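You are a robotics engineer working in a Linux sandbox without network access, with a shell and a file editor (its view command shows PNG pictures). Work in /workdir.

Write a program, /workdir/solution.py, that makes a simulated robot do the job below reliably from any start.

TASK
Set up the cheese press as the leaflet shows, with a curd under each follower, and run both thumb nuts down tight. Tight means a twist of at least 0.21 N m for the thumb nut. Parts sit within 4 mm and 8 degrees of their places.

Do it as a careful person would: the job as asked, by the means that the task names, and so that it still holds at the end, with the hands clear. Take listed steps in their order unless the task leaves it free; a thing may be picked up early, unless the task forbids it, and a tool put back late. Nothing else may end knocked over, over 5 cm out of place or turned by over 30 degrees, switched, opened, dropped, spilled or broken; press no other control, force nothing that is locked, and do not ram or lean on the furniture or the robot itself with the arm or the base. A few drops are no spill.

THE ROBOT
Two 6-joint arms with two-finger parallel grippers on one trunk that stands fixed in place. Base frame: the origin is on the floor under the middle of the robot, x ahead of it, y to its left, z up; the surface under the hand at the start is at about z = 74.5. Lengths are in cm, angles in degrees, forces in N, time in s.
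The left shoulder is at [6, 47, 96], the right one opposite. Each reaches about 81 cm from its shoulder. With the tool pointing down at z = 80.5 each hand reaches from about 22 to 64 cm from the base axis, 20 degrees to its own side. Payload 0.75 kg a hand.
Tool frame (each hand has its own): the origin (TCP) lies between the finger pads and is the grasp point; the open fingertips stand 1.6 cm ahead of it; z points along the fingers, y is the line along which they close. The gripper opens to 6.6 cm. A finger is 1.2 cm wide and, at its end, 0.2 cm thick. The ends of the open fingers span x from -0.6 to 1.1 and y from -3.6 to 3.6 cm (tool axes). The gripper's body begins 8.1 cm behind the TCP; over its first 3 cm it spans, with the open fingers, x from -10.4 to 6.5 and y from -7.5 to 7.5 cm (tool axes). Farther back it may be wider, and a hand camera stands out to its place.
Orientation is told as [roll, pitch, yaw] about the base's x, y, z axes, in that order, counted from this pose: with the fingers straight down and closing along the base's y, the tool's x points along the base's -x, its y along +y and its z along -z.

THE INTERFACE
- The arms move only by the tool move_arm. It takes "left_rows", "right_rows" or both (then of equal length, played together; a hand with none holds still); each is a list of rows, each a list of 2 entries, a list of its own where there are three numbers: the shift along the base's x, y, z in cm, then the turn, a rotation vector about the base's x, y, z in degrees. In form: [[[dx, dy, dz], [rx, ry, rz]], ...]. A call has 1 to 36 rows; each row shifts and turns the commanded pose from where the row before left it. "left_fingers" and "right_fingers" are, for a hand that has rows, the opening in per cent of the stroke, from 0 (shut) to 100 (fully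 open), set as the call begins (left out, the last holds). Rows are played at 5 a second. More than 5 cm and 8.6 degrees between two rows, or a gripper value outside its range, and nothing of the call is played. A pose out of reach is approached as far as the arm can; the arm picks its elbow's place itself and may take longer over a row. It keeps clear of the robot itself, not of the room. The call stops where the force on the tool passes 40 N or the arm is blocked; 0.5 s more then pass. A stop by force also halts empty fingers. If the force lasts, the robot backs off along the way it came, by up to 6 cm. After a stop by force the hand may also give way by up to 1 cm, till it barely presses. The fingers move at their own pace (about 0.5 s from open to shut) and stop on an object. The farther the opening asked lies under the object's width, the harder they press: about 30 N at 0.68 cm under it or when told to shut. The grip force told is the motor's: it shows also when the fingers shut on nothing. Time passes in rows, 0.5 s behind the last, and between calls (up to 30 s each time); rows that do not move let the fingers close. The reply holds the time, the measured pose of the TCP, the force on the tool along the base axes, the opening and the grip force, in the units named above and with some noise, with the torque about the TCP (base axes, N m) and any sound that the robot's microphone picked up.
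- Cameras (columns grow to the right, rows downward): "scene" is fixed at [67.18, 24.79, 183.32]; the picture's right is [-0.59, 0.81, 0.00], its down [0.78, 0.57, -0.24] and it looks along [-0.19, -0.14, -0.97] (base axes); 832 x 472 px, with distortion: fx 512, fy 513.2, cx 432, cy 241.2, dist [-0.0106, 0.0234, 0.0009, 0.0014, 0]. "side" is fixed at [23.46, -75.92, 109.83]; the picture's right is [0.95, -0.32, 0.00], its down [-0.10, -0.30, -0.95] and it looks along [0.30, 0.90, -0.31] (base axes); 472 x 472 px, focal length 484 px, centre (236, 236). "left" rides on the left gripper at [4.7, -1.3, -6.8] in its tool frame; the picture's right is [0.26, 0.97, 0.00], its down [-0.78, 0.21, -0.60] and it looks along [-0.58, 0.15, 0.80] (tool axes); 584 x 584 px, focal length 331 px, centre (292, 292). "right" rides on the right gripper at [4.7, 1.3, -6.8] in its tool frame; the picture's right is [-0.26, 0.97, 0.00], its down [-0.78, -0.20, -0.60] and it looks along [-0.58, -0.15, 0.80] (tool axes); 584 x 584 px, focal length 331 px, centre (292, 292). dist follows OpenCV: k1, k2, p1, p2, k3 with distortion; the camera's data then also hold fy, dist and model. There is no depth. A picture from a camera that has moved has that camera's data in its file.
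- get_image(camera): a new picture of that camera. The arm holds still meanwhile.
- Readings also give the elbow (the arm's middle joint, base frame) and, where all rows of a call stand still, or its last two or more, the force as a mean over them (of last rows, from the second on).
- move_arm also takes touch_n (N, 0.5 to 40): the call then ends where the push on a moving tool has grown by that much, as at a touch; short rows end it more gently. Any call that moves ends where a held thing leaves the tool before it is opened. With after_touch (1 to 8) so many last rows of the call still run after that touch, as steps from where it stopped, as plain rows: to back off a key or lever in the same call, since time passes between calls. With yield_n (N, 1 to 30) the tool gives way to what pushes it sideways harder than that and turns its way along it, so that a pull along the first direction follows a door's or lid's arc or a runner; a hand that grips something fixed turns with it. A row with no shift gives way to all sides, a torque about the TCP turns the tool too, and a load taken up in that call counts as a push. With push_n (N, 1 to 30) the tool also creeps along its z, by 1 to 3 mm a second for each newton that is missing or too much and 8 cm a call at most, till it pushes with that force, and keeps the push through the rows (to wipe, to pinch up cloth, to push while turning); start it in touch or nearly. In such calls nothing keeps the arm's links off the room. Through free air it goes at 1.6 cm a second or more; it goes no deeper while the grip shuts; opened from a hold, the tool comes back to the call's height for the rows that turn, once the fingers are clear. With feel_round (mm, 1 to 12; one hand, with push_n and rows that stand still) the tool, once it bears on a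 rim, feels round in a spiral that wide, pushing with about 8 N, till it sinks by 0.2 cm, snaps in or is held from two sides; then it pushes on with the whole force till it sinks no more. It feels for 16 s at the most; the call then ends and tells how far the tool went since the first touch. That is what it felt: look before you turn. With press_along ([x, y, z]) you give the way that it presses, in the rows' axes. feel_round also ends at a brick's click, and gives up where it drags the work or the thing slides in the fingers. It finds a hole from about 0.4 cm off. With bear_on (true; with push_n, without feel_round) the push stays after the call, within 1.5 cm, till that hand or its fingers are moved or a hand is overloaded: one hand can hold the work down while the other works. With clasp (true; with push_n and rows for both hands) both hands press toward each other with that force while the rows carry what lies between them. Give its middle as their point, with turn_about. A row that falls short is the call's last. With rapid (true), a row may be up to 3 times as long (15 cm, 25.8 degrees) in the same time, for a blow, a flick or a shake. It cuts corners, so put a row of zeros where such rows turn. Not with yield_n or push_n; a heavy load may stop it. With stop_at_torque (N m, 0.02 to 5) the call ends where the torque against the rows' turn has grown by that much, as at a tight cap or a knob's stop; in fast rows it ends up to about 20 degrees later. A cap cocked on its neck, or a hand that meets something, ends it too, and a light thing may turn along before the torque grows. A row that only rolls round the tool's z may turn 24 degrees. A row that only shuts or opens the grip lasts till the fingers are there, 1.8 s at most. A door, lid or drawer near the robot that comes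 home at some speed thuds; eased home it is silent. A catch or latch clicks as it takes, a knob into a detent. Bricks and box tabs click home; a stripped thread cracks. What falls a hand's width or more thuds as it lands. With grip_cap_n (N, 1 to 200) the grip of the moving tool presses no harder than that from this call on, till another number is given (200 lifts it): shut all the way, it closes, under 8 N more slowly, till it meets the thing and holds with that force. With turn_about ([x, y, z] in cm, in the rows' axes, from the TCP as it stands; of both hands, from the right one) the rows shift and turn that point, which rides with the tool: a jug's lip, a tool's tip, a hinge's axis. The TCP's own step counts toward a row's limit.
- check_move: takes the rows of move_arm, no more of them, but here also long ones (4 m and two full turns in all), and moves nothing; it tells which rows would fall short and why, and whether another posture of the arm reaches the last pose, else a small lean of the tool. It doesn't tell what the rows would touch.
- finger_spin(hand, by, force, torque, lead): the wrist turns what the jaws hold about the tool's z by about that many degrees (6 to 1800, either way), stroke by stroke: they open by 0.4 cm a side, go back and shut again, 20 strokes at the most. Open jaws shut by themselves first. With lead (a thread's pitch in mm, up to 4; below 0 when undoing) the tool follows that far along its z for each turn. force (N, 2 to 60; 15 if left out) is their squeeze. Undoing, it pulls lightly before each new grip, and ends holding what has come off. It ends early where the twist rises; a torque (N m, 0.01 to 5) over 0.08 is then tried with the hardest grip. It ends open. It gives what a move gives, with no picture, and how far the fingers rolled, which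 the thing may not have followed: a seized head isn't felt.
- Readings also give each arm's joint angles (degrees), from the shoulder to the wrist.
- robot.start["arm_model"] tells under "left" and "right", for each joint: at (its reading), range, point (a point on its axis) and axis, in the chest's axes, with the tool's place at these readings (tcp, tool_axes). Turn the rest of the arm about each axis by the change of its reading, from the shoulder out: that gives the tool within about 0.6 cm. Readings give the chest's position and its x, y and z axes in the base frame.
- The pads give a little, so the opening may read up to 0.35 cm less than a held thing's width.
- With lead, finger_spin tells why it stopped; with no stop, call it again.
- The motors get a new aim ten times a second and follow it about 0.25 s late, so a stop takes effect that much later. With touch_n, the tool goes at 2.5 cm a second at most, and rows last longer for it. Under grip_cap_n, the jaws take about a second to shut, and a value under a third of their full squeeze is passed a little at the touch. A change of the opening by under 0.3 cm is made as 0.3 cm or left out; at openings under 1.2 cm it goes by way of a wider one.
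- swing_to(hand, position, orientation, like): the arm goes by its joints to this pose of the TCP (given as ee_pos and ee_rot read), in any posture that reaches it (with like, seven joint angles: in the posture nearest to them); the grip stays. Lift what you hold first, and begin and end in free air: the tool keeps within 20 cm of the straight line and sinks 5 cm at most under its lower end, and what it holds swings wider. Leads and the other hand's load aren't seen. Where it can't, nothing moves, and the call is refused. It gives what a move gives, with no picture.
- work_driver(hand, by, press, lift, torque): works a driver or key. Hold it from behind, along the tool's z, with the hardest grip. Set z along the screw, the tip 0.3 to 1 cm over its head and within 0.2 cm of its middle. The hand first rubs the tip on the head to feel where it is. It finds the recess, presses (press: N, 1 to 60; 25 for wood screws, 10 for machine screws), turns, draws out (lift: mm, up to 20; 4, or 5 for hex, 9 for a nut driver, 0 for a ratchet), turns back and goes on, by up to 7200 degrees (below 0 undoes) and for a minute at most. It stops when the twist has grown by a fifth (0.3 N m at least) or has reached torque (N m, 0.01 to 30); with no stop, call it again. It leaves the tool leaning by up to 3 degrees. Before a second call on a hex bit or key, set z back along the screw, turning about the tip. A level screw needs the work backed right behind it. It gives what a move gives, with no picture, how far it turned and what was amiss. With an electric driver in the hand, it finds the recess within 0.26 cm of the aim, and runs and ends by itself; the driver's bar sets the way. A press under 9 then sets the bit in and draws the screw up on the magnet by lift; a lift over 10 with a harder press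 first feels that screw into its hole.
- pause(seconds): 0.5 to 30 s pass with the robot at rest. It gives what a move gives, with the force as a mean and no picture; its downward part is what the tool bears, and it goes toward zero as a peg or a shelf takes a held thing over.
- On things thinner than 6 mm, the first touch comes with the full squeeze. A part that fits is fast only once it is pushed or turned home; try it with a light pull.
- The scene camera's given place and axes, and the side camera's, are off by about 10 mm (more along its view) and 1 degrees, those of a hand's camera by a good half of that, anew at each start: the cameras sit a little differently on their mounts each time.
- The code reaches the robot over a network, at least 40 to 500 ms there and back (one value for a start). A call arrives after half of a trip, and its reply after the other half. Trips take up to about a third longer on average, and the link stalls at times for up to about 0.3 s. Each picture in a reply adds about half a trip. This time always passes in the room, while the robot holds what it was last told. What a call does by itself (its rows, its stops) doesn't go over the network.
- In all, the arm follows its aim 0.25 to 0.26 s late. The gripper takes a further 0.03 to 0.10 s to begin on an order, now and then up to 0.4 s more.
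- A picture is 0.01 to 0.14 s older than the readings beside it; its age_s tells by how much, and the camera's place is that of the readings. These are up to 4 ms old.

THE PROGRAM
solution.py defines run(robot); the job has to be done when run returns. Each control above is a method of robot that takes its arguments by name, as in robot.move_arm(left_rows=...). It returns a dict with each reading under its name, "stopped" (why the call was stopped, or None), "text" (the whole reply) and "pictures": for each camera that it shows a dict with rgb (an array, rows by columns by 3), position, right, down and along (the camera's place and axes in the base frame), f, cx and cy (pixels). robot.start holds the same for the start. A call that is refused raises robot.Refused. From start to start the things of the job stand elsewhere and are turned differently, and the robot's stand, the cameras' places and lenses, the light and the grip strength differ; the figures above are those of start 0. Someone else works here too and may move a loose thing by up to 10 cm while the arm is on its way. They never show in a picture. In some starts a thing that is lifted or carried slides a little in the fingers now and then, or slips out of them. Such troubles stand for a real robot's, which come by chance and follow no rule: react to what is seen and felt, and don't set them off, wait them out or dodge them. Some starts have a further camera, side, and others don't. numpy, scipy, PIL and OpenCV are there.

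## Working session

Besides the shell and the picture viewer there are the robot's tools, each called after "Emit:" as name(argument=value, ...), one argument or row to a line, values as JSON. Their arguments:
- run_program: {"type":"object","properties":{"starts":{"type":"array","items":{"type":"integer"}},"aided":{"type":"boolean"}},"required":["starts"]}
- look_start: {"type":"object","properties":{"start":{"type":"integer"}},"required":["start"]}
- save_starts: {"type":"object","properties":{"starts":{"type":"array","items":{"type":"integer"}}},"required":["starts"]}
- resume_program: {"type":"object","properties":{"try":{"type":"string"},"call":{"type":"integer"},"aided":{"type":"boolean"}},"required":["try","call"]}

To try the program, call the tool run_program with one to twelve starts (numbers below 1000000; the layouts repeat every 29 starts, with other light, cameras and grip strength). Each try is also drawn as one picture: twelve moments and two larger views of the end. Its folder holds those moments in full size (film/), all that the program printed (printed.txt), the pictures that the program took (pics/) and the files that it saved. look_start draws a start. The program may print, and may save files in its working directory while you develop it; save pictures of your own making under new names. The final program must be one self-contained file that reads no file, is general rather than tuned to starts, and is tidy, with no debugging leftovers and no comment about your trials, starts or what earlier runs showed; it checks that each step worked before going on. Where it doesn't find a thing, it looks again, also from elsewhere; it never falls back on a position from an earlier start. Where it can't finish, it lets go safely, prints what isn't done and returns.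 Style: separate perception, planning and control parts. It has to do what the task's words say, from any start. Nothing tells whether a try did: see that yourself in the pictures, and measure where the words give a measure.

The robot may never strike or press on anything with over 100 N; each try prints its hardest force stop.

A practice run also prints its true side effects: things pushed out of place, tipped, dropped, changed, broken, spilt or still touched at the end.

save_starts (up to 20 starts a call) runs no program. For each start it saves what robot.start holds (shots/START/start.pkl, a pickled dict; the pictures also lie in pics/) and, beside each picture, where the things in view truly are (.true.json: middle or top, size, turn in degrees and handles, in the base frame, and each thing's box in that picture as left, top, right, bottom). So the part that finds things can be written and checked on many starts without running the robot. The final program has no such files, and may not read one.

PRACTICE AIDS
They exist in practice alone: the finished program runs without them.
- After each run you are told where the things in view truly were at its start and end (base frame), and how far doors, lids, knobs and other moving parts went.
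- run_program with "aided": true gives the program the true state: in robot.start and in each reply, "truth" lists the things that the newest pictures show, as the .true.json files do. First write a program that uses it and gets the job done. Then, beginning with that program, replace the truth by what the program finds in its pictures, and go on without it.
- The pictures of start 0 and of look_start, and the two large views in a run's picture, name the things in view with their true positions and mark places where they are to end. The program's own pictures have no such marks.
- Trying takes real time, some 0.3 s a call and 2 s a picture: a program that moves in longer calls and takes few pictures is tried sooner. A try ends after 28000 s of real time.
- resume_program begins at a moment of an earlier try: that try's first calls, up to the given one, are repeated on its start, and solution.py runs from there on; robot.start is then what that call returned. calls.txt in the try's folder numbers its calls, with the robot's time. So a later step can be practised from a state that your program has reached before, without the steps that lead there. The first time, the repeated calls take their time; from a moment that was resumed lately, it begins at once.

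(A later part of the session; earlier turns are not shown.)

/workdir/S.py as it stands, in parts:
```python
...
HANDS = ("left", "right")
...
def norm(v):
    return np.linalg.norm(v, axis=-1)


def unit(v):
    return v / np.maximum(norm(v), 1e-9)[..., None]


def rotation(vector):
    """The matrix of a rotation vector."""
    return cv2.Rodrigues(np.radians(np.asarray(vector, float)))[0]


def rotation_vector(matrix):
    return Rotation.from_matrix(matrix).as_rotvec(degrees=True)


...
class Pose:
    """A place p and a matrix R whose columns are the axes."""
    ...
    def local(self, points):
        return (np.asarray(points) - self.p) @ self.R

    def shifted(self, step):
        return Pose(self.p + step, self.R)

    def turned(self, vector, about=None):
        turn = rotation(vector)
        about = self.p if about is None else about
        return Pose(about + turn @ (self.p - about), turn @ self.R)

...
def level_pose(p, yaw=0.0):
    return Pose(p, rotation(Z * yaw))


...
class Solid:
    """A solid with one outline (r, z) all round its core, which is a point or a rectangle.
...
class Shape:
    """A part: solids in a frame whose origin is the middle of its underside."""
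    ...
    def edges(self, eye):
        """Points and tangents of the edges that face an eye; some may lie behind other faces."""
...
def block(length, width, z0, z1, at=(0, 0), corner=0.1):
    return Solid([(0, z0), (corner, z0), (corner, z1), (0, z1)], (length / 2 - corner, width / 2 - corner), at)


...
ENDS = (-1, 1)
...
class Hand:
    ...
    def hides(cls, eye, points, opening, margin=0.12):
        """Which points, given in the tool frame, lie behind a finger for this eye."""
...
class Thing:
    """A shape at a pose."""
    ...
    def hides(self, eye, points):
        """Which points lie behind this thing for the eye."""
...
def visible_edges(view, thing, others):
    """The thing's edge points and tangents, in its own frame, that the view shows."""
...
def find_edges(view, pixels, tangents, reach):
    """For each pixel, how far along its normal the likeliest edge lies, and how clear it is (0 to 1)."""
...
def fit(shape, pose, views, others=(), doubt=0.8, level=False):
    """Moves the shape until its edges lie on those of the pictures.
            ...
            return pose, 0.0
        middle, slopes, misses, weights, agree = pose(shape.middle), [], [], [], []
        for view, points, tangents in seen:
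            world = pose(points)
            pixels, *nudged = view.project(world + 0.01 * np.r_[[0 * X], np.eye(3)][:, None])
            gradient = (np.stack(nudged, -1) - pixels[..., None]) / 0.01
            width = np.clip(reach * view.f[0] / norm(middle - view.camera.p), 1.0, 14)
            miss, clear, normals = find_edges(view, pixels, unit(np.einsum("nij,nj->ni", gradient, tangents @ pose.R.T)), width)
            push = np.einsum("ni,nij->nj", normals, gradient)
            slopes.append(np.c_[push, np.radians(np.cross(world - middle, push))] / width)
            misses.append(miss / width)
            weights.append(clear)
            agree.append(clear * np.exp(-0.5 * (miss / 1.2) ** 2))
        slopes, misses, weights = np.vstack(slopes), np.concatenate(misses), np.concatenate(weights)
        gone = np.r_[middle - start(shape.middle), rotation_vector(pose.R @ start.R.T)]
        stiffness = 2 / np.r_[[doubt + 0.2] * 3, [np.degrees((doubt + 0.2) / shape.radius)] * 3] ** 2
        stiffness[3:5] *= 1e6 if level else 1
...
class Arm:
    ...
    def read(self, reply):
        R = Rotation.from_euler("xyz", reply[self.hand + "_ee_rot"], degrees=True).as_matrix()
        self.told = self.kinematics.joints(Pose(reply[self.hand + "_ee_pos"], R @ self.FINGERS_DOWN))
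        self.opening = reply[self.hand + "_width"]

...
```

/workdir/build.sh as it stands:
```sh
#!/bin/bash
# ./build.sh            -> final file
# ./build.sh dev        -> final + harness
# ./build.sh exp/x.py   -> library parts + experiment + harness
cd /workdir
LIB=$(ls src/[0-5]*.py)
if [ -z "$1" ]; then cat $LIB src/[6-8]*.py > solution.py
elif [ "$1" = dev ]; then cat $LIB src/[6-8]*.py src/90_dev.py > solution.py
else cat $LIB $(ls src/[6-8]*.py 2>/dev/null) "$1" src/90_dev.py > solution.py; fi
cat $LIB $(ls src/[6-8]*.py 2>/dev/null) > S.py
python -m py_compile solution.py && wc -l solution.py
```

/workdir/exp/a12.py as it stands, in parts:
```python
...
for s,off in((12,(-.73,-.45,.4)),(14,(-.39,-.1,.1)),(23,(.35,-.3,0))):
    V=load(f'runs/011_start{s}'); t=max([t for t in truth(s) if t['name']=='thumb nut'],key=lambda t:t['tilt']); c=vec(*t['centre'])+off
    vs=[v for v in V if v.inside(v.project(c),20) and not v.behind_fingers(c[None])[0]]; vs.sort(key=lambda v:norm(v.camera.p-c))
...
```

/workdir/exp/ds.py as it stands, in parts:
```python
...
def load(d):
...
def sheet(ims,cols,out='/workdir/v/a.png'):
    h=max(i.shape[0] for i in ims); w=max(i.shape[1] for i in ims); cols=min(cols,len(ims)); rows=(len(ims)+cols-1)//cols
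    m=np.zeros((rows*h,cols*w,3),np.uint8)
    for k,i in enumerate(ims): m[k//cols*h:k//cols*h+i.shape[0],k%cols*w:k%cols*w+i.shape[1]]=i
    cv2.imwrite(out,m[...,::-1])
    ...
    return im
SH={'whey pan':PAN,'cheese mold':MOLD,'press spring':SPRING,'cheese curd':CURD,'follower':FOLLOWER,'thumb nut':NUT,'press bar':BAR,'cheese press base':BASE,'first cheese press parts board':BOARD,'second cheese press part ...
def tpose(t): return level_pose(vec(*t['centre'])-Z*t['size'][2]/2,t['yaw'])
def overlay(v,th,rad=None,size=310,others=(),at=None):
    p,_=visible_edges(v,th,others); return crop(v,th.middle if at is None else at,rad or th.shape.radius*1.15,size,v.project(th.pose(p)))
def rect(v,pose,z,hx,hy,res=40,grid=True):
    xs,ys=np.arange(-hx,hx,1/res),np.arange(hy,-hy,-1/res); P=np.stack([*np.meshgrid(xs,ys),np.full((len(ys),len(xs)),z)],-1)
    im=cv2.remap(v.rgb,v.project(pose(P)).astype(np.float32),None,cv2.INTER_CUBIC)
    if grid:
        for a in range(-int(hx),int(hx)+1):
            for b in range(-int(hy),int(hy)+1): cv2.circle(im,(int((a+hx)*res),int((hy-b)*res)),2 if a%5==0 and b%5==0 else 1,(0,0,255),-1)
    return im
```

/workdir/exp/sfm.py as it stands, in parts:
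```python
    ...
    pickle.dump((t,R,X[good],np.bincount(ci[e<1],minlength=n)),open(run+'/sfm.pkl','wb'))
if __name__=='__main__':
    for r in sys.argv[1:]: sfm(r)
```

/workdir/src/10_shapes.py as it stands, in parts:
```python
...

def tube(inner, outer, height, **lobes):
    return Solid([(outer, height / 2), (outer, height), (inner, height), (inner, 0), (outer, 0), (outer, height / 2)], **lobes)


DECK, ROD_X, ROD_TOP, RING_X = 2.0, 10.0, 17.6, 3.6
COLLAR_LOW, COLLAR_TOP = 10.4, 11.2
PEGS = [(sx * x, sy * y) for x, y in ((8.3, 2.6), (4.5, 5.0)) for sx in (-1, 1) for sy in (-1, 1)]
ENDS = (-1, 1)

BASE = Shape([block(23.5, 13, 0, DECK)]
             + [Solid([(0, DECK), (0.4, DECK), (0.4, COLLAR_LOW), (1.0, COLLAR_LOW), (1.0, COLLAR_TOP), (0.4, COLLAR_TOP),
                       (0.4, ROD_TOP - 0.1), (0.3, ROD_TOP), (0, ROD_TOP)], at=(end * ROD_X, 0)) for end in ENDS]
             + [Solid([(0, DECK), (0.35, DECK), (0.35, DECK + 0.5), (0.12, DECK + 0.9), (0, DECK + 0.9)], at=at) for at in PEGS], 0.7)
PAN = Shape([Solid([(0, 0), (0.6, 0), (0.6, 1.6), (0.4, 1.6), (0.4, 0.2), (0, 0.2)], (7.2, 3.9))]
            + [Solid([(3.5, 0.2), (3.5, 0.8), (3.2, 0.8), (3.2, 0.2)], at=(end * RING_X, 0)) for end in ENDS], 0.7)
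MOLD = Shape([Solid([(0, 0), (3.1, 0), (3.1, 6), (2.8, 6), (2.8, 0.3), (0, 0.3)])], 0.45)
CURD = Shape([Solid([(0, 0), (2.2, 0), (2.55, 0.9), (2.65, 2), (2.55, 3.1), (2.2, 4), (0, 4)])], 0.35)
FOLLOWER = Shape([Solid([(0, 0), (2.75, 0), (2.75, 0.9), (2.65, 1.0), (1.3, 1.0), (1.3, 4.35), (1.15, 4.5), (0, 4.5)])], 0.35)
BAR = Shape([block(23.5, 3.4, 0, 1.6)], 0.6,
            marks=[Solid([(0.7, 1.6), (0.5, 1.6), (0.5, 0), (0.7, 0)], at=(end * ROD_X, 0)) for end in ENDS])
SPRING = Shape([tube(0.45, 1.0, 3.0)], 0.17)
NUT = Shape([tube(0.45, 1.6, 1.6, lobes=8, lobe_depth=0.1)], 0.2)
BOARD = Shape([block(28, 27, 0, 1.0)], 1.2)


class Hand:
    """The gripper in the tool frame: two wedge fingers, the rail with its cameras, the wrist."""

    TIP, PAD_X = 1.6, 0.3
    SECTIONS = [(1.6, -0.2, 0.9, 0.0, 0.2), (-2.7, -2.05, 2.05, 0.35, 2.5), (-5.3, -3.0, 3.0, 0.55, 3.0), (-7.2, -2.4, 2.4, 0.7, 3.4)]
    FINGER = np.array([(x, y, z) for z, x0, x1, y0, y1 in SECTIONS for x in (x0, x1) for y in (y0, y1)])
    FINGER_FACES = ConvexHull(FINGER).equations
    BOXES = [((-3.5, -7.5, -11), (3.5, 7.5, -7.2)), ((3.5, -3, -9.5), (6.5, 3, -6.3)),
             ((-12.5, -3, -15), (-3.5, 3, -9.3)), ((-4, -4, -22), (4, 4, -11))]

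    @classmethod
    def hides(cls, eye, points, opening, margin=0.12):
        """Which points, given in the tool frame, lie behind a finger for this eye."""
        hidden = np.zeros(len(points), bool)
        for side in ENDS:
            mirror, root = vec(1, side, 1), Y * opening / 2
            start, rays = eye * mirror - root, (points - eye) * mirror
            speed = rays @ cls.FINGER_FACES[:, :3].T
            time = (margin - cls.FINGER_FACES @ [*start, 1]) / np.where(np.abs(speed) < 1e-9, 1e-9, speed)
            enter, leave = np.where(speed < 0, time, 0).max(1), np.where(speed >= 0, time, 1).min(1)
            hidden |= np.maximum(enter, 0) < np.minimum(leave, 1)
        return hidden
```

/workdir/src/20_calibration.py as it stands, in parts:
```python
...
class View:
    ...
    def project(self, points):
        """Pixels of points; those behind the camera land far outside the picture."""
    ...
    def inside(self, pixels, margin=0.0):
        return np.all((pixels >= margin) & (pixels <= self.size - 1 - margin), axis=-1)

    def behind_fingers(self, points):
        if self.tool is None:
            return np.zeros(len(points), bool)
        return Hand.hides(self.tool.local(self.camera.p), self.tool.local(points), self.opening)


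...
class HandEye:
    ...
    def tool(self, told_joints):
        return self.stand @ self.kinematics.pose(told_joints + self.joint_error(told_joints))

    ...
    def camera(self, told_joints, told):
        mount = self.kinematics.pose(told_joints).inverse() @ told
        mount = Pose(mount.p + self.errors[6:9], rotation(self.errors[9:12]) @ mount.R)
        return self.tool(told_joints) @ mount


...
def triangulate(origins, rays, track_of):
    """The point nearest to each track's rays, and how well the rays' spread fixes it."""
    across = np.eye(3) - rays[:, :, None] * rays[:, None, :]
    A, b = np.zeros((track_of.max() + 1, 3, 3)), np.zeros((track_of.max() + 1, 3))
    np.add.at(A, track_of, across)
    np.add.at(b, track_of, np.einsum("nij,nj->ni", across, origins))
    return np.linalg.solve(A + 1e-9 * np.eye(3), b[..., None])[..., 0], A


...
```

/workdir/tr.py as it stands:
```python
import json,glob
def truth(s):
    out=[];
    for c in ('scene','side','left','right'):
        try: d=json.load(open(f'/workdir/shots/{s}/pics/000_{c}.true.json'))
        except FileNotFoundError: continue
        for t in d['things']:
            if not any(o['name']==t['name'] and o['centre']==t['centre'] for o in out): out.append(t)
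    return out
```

View /workdir/v/a.png

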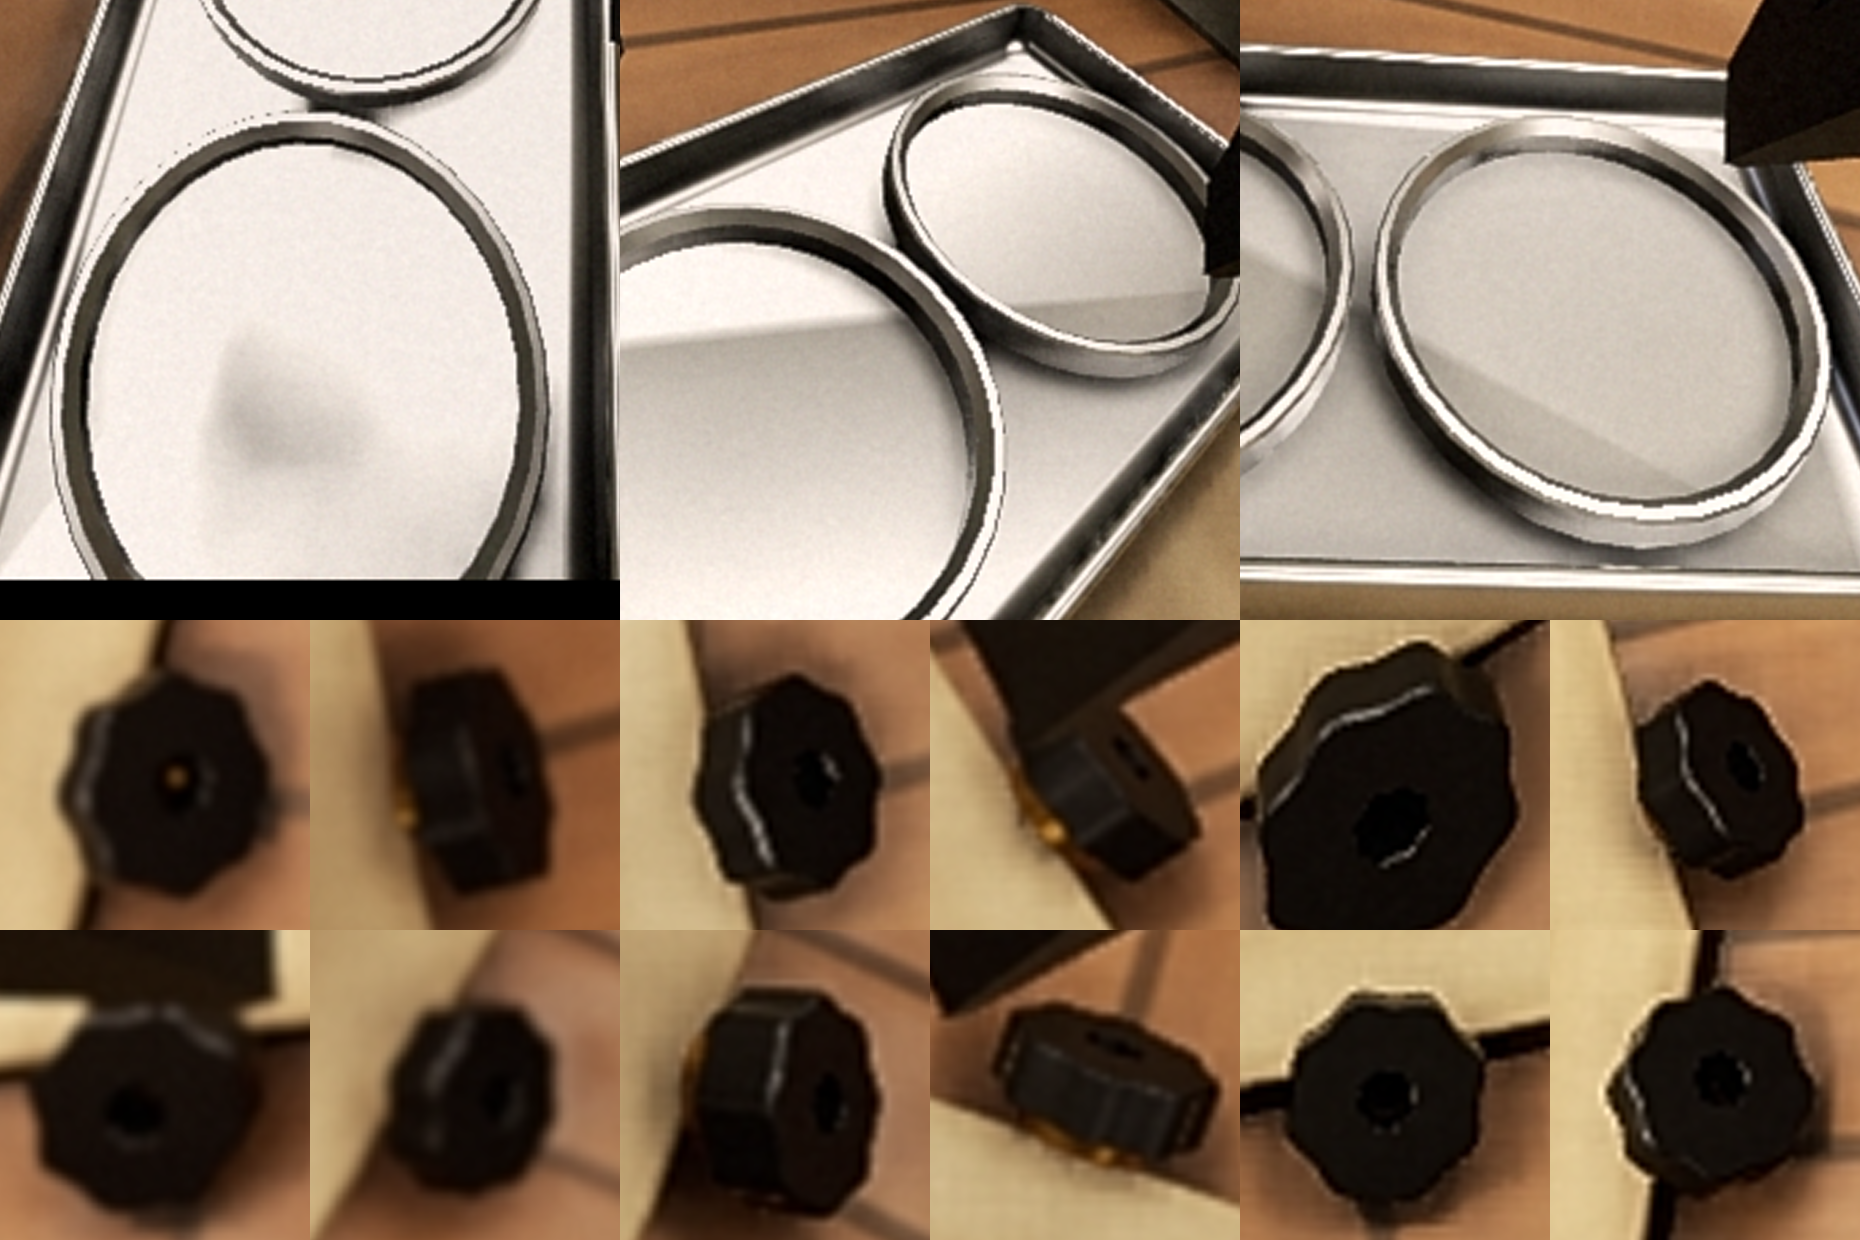

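```bash
cd /workdir; export OMP_NUM_THREADS=1; cat > exp/dim.py <<'EOF'
from ds import *
def solve(build,P,items,reaches=(5,4,3,2.5,2,1.5,1.2,1,1,1),level=True):
    "items: [pose, views]; joint fit of dimensions and poses"
    keys=list(P); P=dict(P); n=len(keys)
    for reach in reaches:
        S0=build(**P); SS=[build(**{**P,k:P[k]+1e-5}) for k in keys]; N=n+6*len(items); A=[];b=[];w=[]
        for ii,(pose,vs) in enumerate(items):
            th=Thing(S0,pose)
            for v in vs:
                eye=pose.local(v.camera.p); pts,tan=S0.edges(eye); W=pose(pts)
                k=np.flatnonzero(v.inside(v.project(W),4)); k=k[~v.behind_fingers(W[k])]; k=k[~th.hides(v.camera.p,W[k])]
                if len(k)<4: continue
                D=[]
                for s in SS:
                    q=s.edges(eye)[0]; D.append((q[k]-pts[k])/1e-5@pose.R.T if len(q)==len(pts) else 0*pts[k])
                W=W[k]; px=v.project(W); G=np.stack([(v.project(W+.01*e)-px)/.01 for e in np.eye(3)],-1)
                m,c,nr=find_edges(v,px,unit(np.einsum('nij,nj->ni',G,tan[k]@pose.R.T)),max(1,reach*min(1,15/norm(v.camera.p-th.middle)))); push=np.einsum('ni,nij->nj',nr,G)
                J=np.zeros((len(k),N)); J[:,:n]=np.array([(d*push).sum(1) for d in D]).T; J[:,n+6*ii:n+6*ii+6]=np.c_[push,np.radians(np.cross(W-pose.p,push))]
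                A.append(J);b.append(m);w.append(c)
        A,b,w=np.vstack(A),np.concatenate(b),np.concatenate(w); x=np.zeros(N); damp=np.r_[np.full(n,30.),np.tile([30,30,30,.1,.1,.1],len(items))]
        for _ in range(4): t=w/(1+((b-A@x)/(.7*reach))**2)**2; H=(A.T*t)@A+np.diag(damp); x=np.linalg.solve(H,A.T@(t*b))
        for i,k in enumerate(keys): P[k]+=x[i]
        for ii,it in enumerate(items): it[0]=it[0].turned(x[n+6*ii+3:n+6*ii+6]).shifted(x[n+6*ii:n+6*ii+3])
    sd=np.sqrt(np.diag(np.linalg.inv(H)))
    print('  ',' '.join(f'{k}={P[k]:.3f}' + ('?' if sd[i]>.03 else '') for i,k in enumerate(keys)),'| sup',round((w*np.exp(-.5*(b/1.2)**2)).mean(),2),'z',[round(it[0].p[2],2) for it in items],'tilt',[round(it[0].tilt,1) for it in items])
    return build(**P)
OFF={0:(-1,.08,0),16:(-.3,-.06,.1)}
def closeups(n,shape,D):
    items=[]
    for s,V in D.items():
        vs=[v for v in V if v.tag==n]
        if len(vs)<3: continue
        t=min([t for t in truth(s) if t['name']==n],key=lambda t:norm(vs[0].tool.p-t['centre']))
        best=max((fit(shape,tpose(t).shifted(OFF[s]).turned(Z*a),vs,doubt=.5,level=t['tilt']==0) for a in((0,15,30) if 'nut' in n else (0,))),key=lambda r:r[1])
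        items.append([fit(shape,best[0],vs,doubt=.4,level=t['tilt']==0)[0],vs])
    return items
EOF
cat > exp/a13.py <<'EOF'
from dim import *
D={s:load(f'runs/012_start{s}') for s in (0,16)}; ims=[]
def go(n,build,P):
    print(n); items=closeups(n,build(**P),D); S=solve(build,P,items); ims.extend(overlay(v,Thing(S,items[-1][0]),size=390) for v in items[-1][1][1:4:2])
go('whey pan',lambda a,b,w,fl,ro,ri,rc,h1,h2,rx,zb: Shape([Solid([(0,zb),(.6,zb),(.6,1.6),(.6-w,1.6),(.6-w,fl),(0,fl)],(a-.6,b-.6))]+[Solid([(ro,fl),(ro,h2),(rc,h2),(ri,h1),(ri,fl),(ri-.01,fl)],at=(e*rx,0)) for e in ENDS],.5),dict(a=7.8,b=4.5,w=.2,fl=.25,ro=3.5,ri=3.2,rc=3.45,h1=.55,h2=.85,rx=3.6,zb=0.1))
go('cheese mold',lambda ro,ri,fl,zb,rb,rib: Shape([Solid([(0,zb),(rb,zb),(ro,6),(ri,6),(rib,fl),(0,fl)])],.3),dict(ro=3.1,ri=2.8,fl=.45,zb=.25,rb=3.1,rib=2.8))
go('press spring',lambda ro,ri,rm,zb: Shape([Solid([(rm,1.5),(rm,2.7),(ro,3),(ri,3),(ri,zb),(ro,zb),(rm,.3),(rm,1.5)])],.12),dict(ro=1.,ri=.45,rm=.95,zb=0.))
go('cheese curd',lambda r0,r1,r2,r3,r4,r5: Shape([Solid([(0,0),(r0,0),(r1,.5),(r2,1.3),(r3,2.3),(r4,3.3),(r5,4),(0,4)])],.2),dict(r0=2.2,r1=2.5,r2=2.62,r3=2.65,r4=2.55,r5=2.38))
go('follower',lambda zb,r,h,rc,h2,k,kz,kc: Shape([Solid([(0,zb),(r,zb),(r,h),(rc,h2),(k,h2),(k,kz),(kc,4.5),(0,4.5)])],.2),dict(zb=.15,r=2.75,h=.85,rc=2.65,h2=1.,k=1.3,kz=4.35,kc=1.15))
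go('thumb nut',lambda ro,ri,zb,ld: Shape([Solid([(ro,1),(ro,1.6),(ri,1.6),(ri,zb),(ro,zb),(ro,1)],lobes=8,lobe_depth=ld)],.2),dict(ro=1.6,ri=.46,zb=.45,ld=.1))
go('press bar',lambda L,W,zb,rx,r: Shape([block(L,W,zb,1.6)],.5,marks=[Solid([(.7,1.6),(r,1.6),(r,0),(.7,0)],at=(e*rx,0)) for e in ENDS]),dict(L=23.5,W=3.4,zb=0.,rx=9.7,r=.5))
sheet(ims,5)
EOF
time python exp/a13.py
cat > exp/a14.py <<'EOF'
from dim import *
def build(L,W,d,rx,r,cl,ct,cr,r2,top,p1x,p1y,p2x,p2y,pr,ph,pt,ph2,nh,nr):
    return Shape([block(L,W,0,d)]+[Solid([(0,d),(nr,d),(nr,d+nh),(r,d+nh),(r,cl),(cr,cl),(cr,ct),(r2,ct),(r2,top-.1),(r2-.1,top),(0,top)],at=(e*rx,0)) for e in ENDS]+[Solid([(0,d),(pr,d),(pr,d+ph),(pt,d+ph2),(0,d+ph2)],at=(sx*x,sy*y)) for x,y in((p1x,p1y),(p2x,p2y)) for sx in ENDS for sy in ENDS],.5)
P=dict(L=23.5,W=13.,d=2.4,rx=9.7,r=.4,cl=10.6,ct=11.4,cr=1.,r2=.4,top=17.6,p1x=8.25,p1y=2.85,p2x=5.5,p2y=4.95,pr=.35,ph=.5,pt=.12,ph2=.9,nh=.5,nr=.7)
items=[]
for s,off in((0,(-1,.08,0)),(1,(.1,0,0)),(19,(0,0,0))):
    V=load(f'runs/006_start{s}')[::2]; t=[t for t in truth(s) if 'base' in t['name']][0]
    p=fit(build(**P),tpose(t).shifted(off),V,doubt=1.,level=True)[0]; items.append([p,V])
S=solve(build,P,items,reaches=(6,5,4,3,2,1.5,1,1,1))
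p,V=items[0]; th=Thing(S,p); ims=[]
for e in ENDS:
    for z,rad in((14,5),(3,5)):
        c=p([e*8.5,0,z]); vs=[v for v in V if v.inside(v.project(c),70) and not v.behind_fingers(c[None])[0]]; vs.sort(key=lambda v:norm(v.camera.p-c)+10*abs(unit(v.camera.p-c)[2]))
        ims.append(overlay(vs[0],th,rad,480,at=c))
sheet(ims,4,'v/b.png')
EOF
time python exp/a14.py
```

```text
whey pan
   a=7.684 b=4.410 w=0.158 fl=0.503 ro=3.566 ri=3.153 rc=3.428 h1=0.510 h2=0.685 rx=3.690 zb=0.129 | sup 0.61 z [np.float64(75.66), np.float64(75.53)] tilt [np.float64(0.5), np.float64(0.4)]
cheese mold
   ro=3.102 ri=2.781 fl=0.493? zb=0.335 rb=3.107 rib=2.802 | sup 0.74 z [np.float64(75.54), np.float64(75.48)] tilt [np.float64(0.3), np.float64(0.2)]
press spring
   ro=0.980 ri=0.437 rm=0.916 zb=0.017 | sup 0.74 z [np.float64(74.61)] tilt [np.float64(0.3)]
cheese curd
   r0=2.200? r1=2.622 r2=2.624 r3=2.648 r4=2.627 r5=2.338 | sup 0.53 z [np.float64(75.51), np.float64(75.55)] tilt [np.float64(0.4), np.float64(0.4)]
follower
   zb=0.842? r=2.749 h=0.780? rc=2.723 h2=0.838 k=1.295 kz=4.323 kc=1.155 | sup 0.64 z [np.float64(75.04), np.float64(75.01)] tilt [np.float64(15.5), np.float64(12.2)]
thumb nut
   ro=1.585 ri=0.459 zb=0.546 ld=0.096 | sup 0.69 z [np.float64(75.31), np.float64(75.51)] tilt [np.float64(0.8), np.float64(1.7)]
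press bar
   L=23.329 W=3.366 zb=0.044 rx=9.637 r=0.479 | sup 0.64 z [np.float64(76.42), np.float64(76.42)] tilt [np.float64(0.2), np.float64(0.1)]
   L=23.410 W=12.898 d=1.943 rx=9.709 r=0.367 cl=10.686 ct=10.695 cr=0.990 r2=0.378 top=17.105 p1x=8.291 p1y=2.804 p2x=5.509 p2y=4.987 pr=0.375 ph=0.631 pt=0.149 ph2=0.913 nh=0.713 nr=0.678 | sup 0.73 z [np.float64(75.02), np.float64(74.95), np.float64(74.94)] tilt [np.float64(0.2), np.float64(0.0), np.float64(0.1)]
real	0m7.343s
user	0m7.196s
sys	0m0.160s

real	0m14.826s
user	0m14.678s
sys	0m0.148s
```

View /workdir/v/a.png

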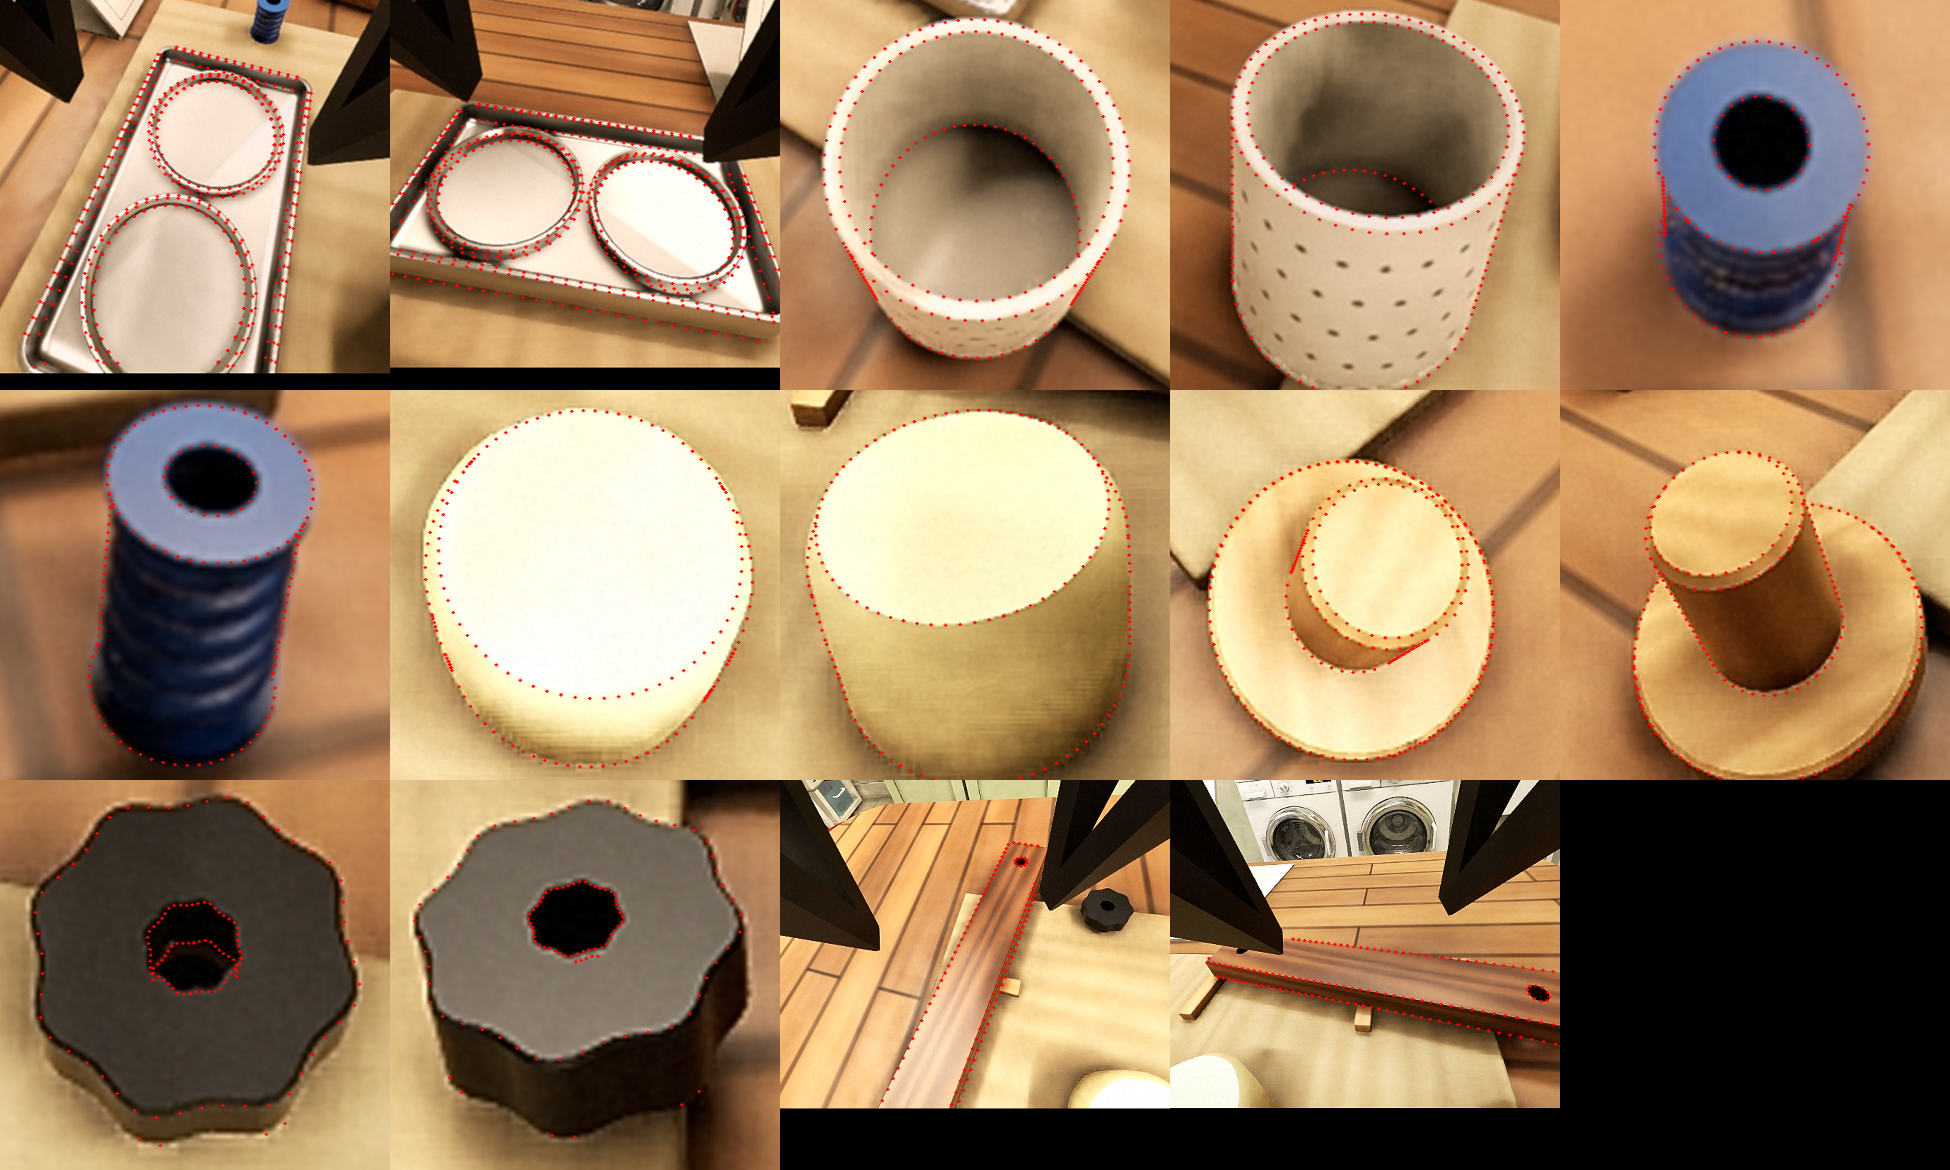

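View /workdir/v/b.png

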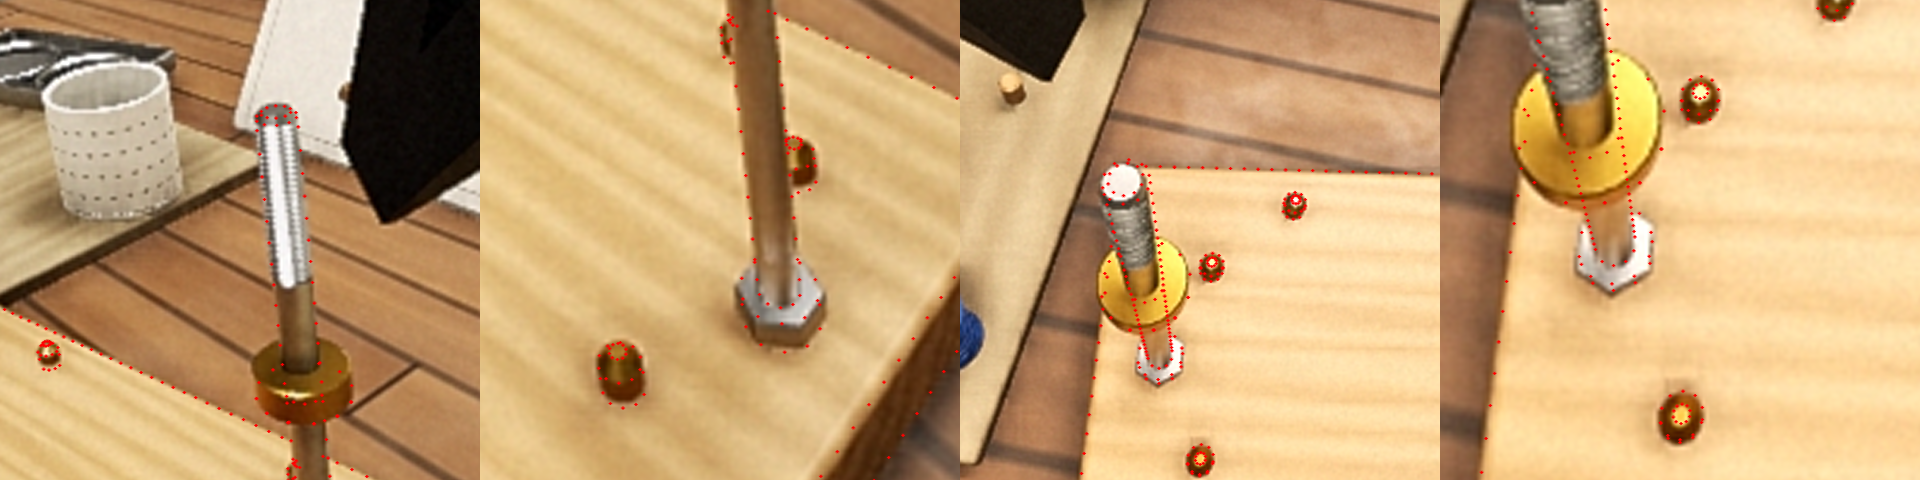

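```bash
cd /workdir; export OMP_NUM_THREADS=1; python - <<'EOF'
s=open('/workdir/src/10_shapes.py').read()
a=s.index('DECK, ROD_X'); b=s.index('class Hand:')
s=s[:a]+'''ENDS = (-1, 1)
DECK, COLLAR_LOW, COLLAR_TOP, ROD_TOP, ROD_X, RING_X = 2.42, 10.4, 11.17, 17.6, 9.7, 3.69
PAN_FLOOR, MOLD_FLOOR = 0.25, 0.45
ROD = [(0, DECK), (0.68, DECK), (0.68, DECK + 0.7), (0.38, DECK + 0.7), (0.38, COLLAR_LOW), (1.0, COLLAR_LOW),
       (1.0, COLLAR_TOP), (0.38, COLLAR_TOP), (0.38, ROD_TOP - 0.1), (0.29, ROD_TOP), (0, ROD_TOP)]
PEG = [(0, DECK), (0.375, DECK), (0.375, DECK + 0.62), (0.15, DECK + 0.92), (0, DECK + 0.92)]
PEG_PLACES = [(a * x, b * y) for x, y in ((8.29, 2.8), (5.5, 4.99)) for a in ENDS for b in ENDS]
RING = [(3.56, PAN_FLOOR), (3.56, 0.78), (3.43, 0.78), (3.16, 0.58), (3.16, PAN_FLOOR)]
BORE = [(0.7, 1.6), (0.48, 1.6), (0.48, 0), (0.7, 0)]

BASE = Shape([block(23.42, 12.92, 0.47, DECK)] + [Solid(ROD, at=(end * ROD_X, 0)) for end in ENDS]
             + [Solid(PEG, at=place) for place in PEG_PLACES], 0.6)
PAN = Shape([Solid([(0, 0), (0.4, 0), (0.6, 0.2), (0.6, 1.6), (0.4, 1.6), (0.4, PAN_FLOOR), (0, PAN_FLOOR)], (7.14, 3.86))]
            + [Solid(RING, at=(end * RING_X, 0)) for end in ENDS], 0.7)
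MOLD = Shape([Solid([(0, 0), (2.8, 0), (3.1, 0.32), (3.1, 6), (2.79, 6), (2.8, MOLD_FLOOR), (0, MOLD_FLOOR)])], 0.45)
CURD = Shape([Solid([(0, 0), (2.34, 0), (2.62, 0.65), (2.65, 2), (2.62, 3.35), (2.34, 4), (0, 4)])], 0.3)
FOLLOWER = Shape([Solid([(0, 0), (2.6, 0), (2.75, 0.15), (2.75, 0.85), (2.67, 0.95), (1.3, 0.95), (1.3, 4.33),
                         (1.15, 4.5), (0, 4.5)])], 0.35)
BAR = Shape([block(23.4, 3.38, 0, 1.6)], 0.6, marks=[Solid(BORE, at=(end * ROD_X, 0)) for end in ENDS])
SPRING = Shape([Solid([(0.92, 1.5), (0.92, 2.7), (0.98, 3), (0.44, 3), (0.44, 0), (0.98, 0), (0.92, 0.3), (0.92, 1.5)])], 0.15)
NUT = Shape([Solid([(1.59, 1), (1.59, 1.6), (0.46, 1.6), (0.46, 0.5), (1.59, 0.5), (1.59, 1)], lobes=8, lobe_depth=0.096),
             Solid([(0.42, 0.5), (0.42, 0), (0.85, 0), (0.85, 0.5)])], 0.3)
BOARD = Shape([block(28, 27, 0, 1.0)], 1.2)


'''+s[b:]
a=s.index('def tube('); b=s.index('ENDS = (-1, 1)')
s=s[:a]+s[b:]
open('/workdir/src/10_shapes.py','w').write(s)
EOF
./build.sh exp/e7.py
cat > exp/a15.py <<'EOF'
from dim import *
D={s:load(f'runs/012_start{s}') for s in (0,16)}; ims=[]
def go(n,build,P):
    print(n); items=closeups(n,build(**P),D); S=solve(build,P,items,reaches=(2,1.5,1.2,1,1,1,1)); ims.extend(overlay(v,Thing(S,items[-1][0]),size=390) for v in items[-1][1][1:4:2])
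go('follower',lambda h,h2,rc,h3: Shape([Solid([(0,0),(2.6,0),(2.75,.15),(2.75,h),(rc,h2),(1.3,h3),(1.3,4.33),(1.15,4.5),(0,4.5)])],.2),dict(h=.85,rc=2.65,h2=.95,h3=.95))
items=[]
for s in (0,1,2,16):
    V=load(f'runs/011_start{s}'); off=None
    b=[t for t in truth(s) if 'base' in t['name']][0]; off=fit(BASE,tpose(b),V,doubt=1.2,level=True)[0].p-tpose(b).p
    for t in truth(s):
        if 'second' in t['name']:
            p,sc=fit(BOARD,level_pose([*t['centre'][:2],74.5],t['yaw']).shifted(off),V,doubt=1.,level=True); print(t['name'],t['size'],p.p,sc); items.append([p,V])
solve(lambda L,W,h: Shape([block(L,W,0,h)],.8),dict(L=27.,W=28.,h=1.),items,reaches=(12,8,6,4,3,2,1,1))
V=load('runs/011_start0'); ims=[]
for c,y in(([53.5-1,39.1,74.5],-90),([53-1,-18.7,74.5],-85)):
    p=level_pose(c,y); vs=sorted(V,key=lambda v:-len(visible_edges(v,Thing(BOARD,p),())[0])/norm(v.camera.p-p.p)**.5); ims+=[rect(v,p,1.5,15,15,16) for v in vs[:2]]
sheet(ims,4)
EOF
python exp/a15.py
cat > exp/ev.py <<'EOF'
from ds import *
def rigid(A,B):
    a,b=A.mean(0),B.mean(0); th=np.arctan2(np.sum((A-a)[:,0]*(B-b)[:,1]-(A-a)[:,1]*(B-b)[:,0]),np.sum((A-a)[:,:2]*(B-b)[:,:2])); R=rotation(Z*np.degrees(th)); p=b-R@a; p[2]=0; return Pose(p,R)
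def gauge(V,s):
    T=[t for t in truth(s) if t['name'] in('cheese mold','follower','cheese press base','cheese curd') and t['tilt']==0]
    b=[t for t in T if 'base' in t['name']][0]; off=fit(BASE,tpose(b),V,doubt=1.2,level=True)[0].p-tpose(b).p
    F=[fit(SH[t['name']],tpose(t).shifted(off),V,doubt=.7,level=True)[0] for t in T]; F=[fit(SH[t['name']],f,V,doubt=.3,level=True)[0] for t,f in zip(T,F)]
    A=np.array([tpose(t).p for t in T]); B=np.array([f.p for f in F]); G=rigid(A,B); return G,B-G(A),F[T.index(b)]
if __name__=='__main__':
  for s in map(int,sys.argv[1:]):
    V=load(f'runs/011_start{s}'); G,E,p=gauge(V,s)
    l,r=(fit(BASE,p,[v for v in V if v.hand==h],doubt=.5)[0] for h in HANDS)
    print(s,'rms',np.sqrt((E**2).mean(0)),'z',E[:,2],'l-r',l(Z*8)-r(Z*8),rotation_vector(l.R@r.R.T))
EOF
python exp/ev.py 0 1 2 4 9 10 12 13 14 16 23 27
```

```text
784 solution.py
follower
   h=0.564? rc=2.657 h2=1.022 h3=0.993 | sup 0.6 z [np.float64(75.05), np.float64(75.01)] tilt [np.float64(15.5), np.float64(12.3)]
second cheese press parts board [27.0, 28.0, 1.8] [ 51.52 -18.29  74.38] 0.5179066943656654
second cheese press parts board [27.0, 28.0, 1.8] [ 52.94 -25.43  74.47] 0.349175921012064
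second cheese press parts board [27.0, 28.0, 1.8] [ 52.96 -23.72  74.4 ] 0.4343959165028393
second cheese press parts board [27.0, 28.0, 1.8] [ 52.15 -20.39  75.18] 0.3772920384263575
   L=26.904 W=27.943 h=0.846 | sup 0.67 z [np.float64(74.53), np.float64(74.57), np.float64(74.56), np.float64(74.63)] tilt [np.float64(0.1), np.float64(0.1), np.float64(0.4), np.float64(0.2)]
0 rms [0.02 0.02 0.02] z [-0.02  0.04 -0.01 -0.03  0.   -0.  ] l-r [ 0.    0.04 -0.05] [-0.21 -0.09  0.02]
1 rms [0.01 0.05 0.05] z [0.   0.02 0.04 0.02 0.1 ] l-r [ 0.04 -0.04  0.  ] [ 0.13  0.02 -0.02]
2 rms [0.02 0.03 0.08] z [ 0.05  0.06  0.13 -0.01  0.    0.11] l-r [ 0.03  0.07 -0.1 ] [-0.61 -0.28 -0.17]
4 rms [0.03 0.07 0.04] z [ 0.03 -0.08  0.02  0.06 -0.04 -0.01  0.01] l-r [ 0.01 -0.07  0.02] [-0.29  0.24  0.11]
9 rms [0.03 0.04 0.03] z [-0.04  0.01 -0.03  0.03 -0.03 -0.04] l-r [ 0.01 -0.02 -0.06] [-0.19  0.07  0.17]
10 rms [0.03 0.04 0.12] z [ 0.11  0.12  0.16 -0.04  0.1   0.16] l-r [-0.   -0.   -0.03] [-0.19  0.18  0.08]
12 rms [0.04 0.12 0.32] z [ 0.27 -0.01  0.32  0.45  0.07  0.31  0.5 ] l-r [ 0.09  0.28 -0.23] [-0.86 -0.19 -0.31]
13 rms [0.   0.02 0.07] z [-0.01 -0.07  0.08 -0.11  0.02] l-r [ 0.03 -0.05 -0.01] [-0.08  0.13 -0.04]
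14 rms [0.04 0.1  0.06] z [0.02 0.02 0.04 0.11 0.08 0.01] l-r [-0.01 -0.39  0.2 ] [-0.11  0.48  0.28]
16 rms [0.03 0.02 0.08] z [0.1  0.03 0.1  0.1  0.06 0.06] l-r [-0.   0.   0.1] [-0.43  0.3   0.  ]
23 rms [0.01 0.01 0.04] z [-0.03 -0.06 -0.01  0.01 -0.07 -0.    0.05] l-r [-0.02 -0.01  0.06] [-0.11  0.17  0.04]
27 rms [0.03 0.02 0.07] z [ 0.07 -0.04  0.09  0.01 -0.03  0.06  0.12] l-r [ 0.06  0.02 -0.08] [-0.34  0.01  0.01]
```

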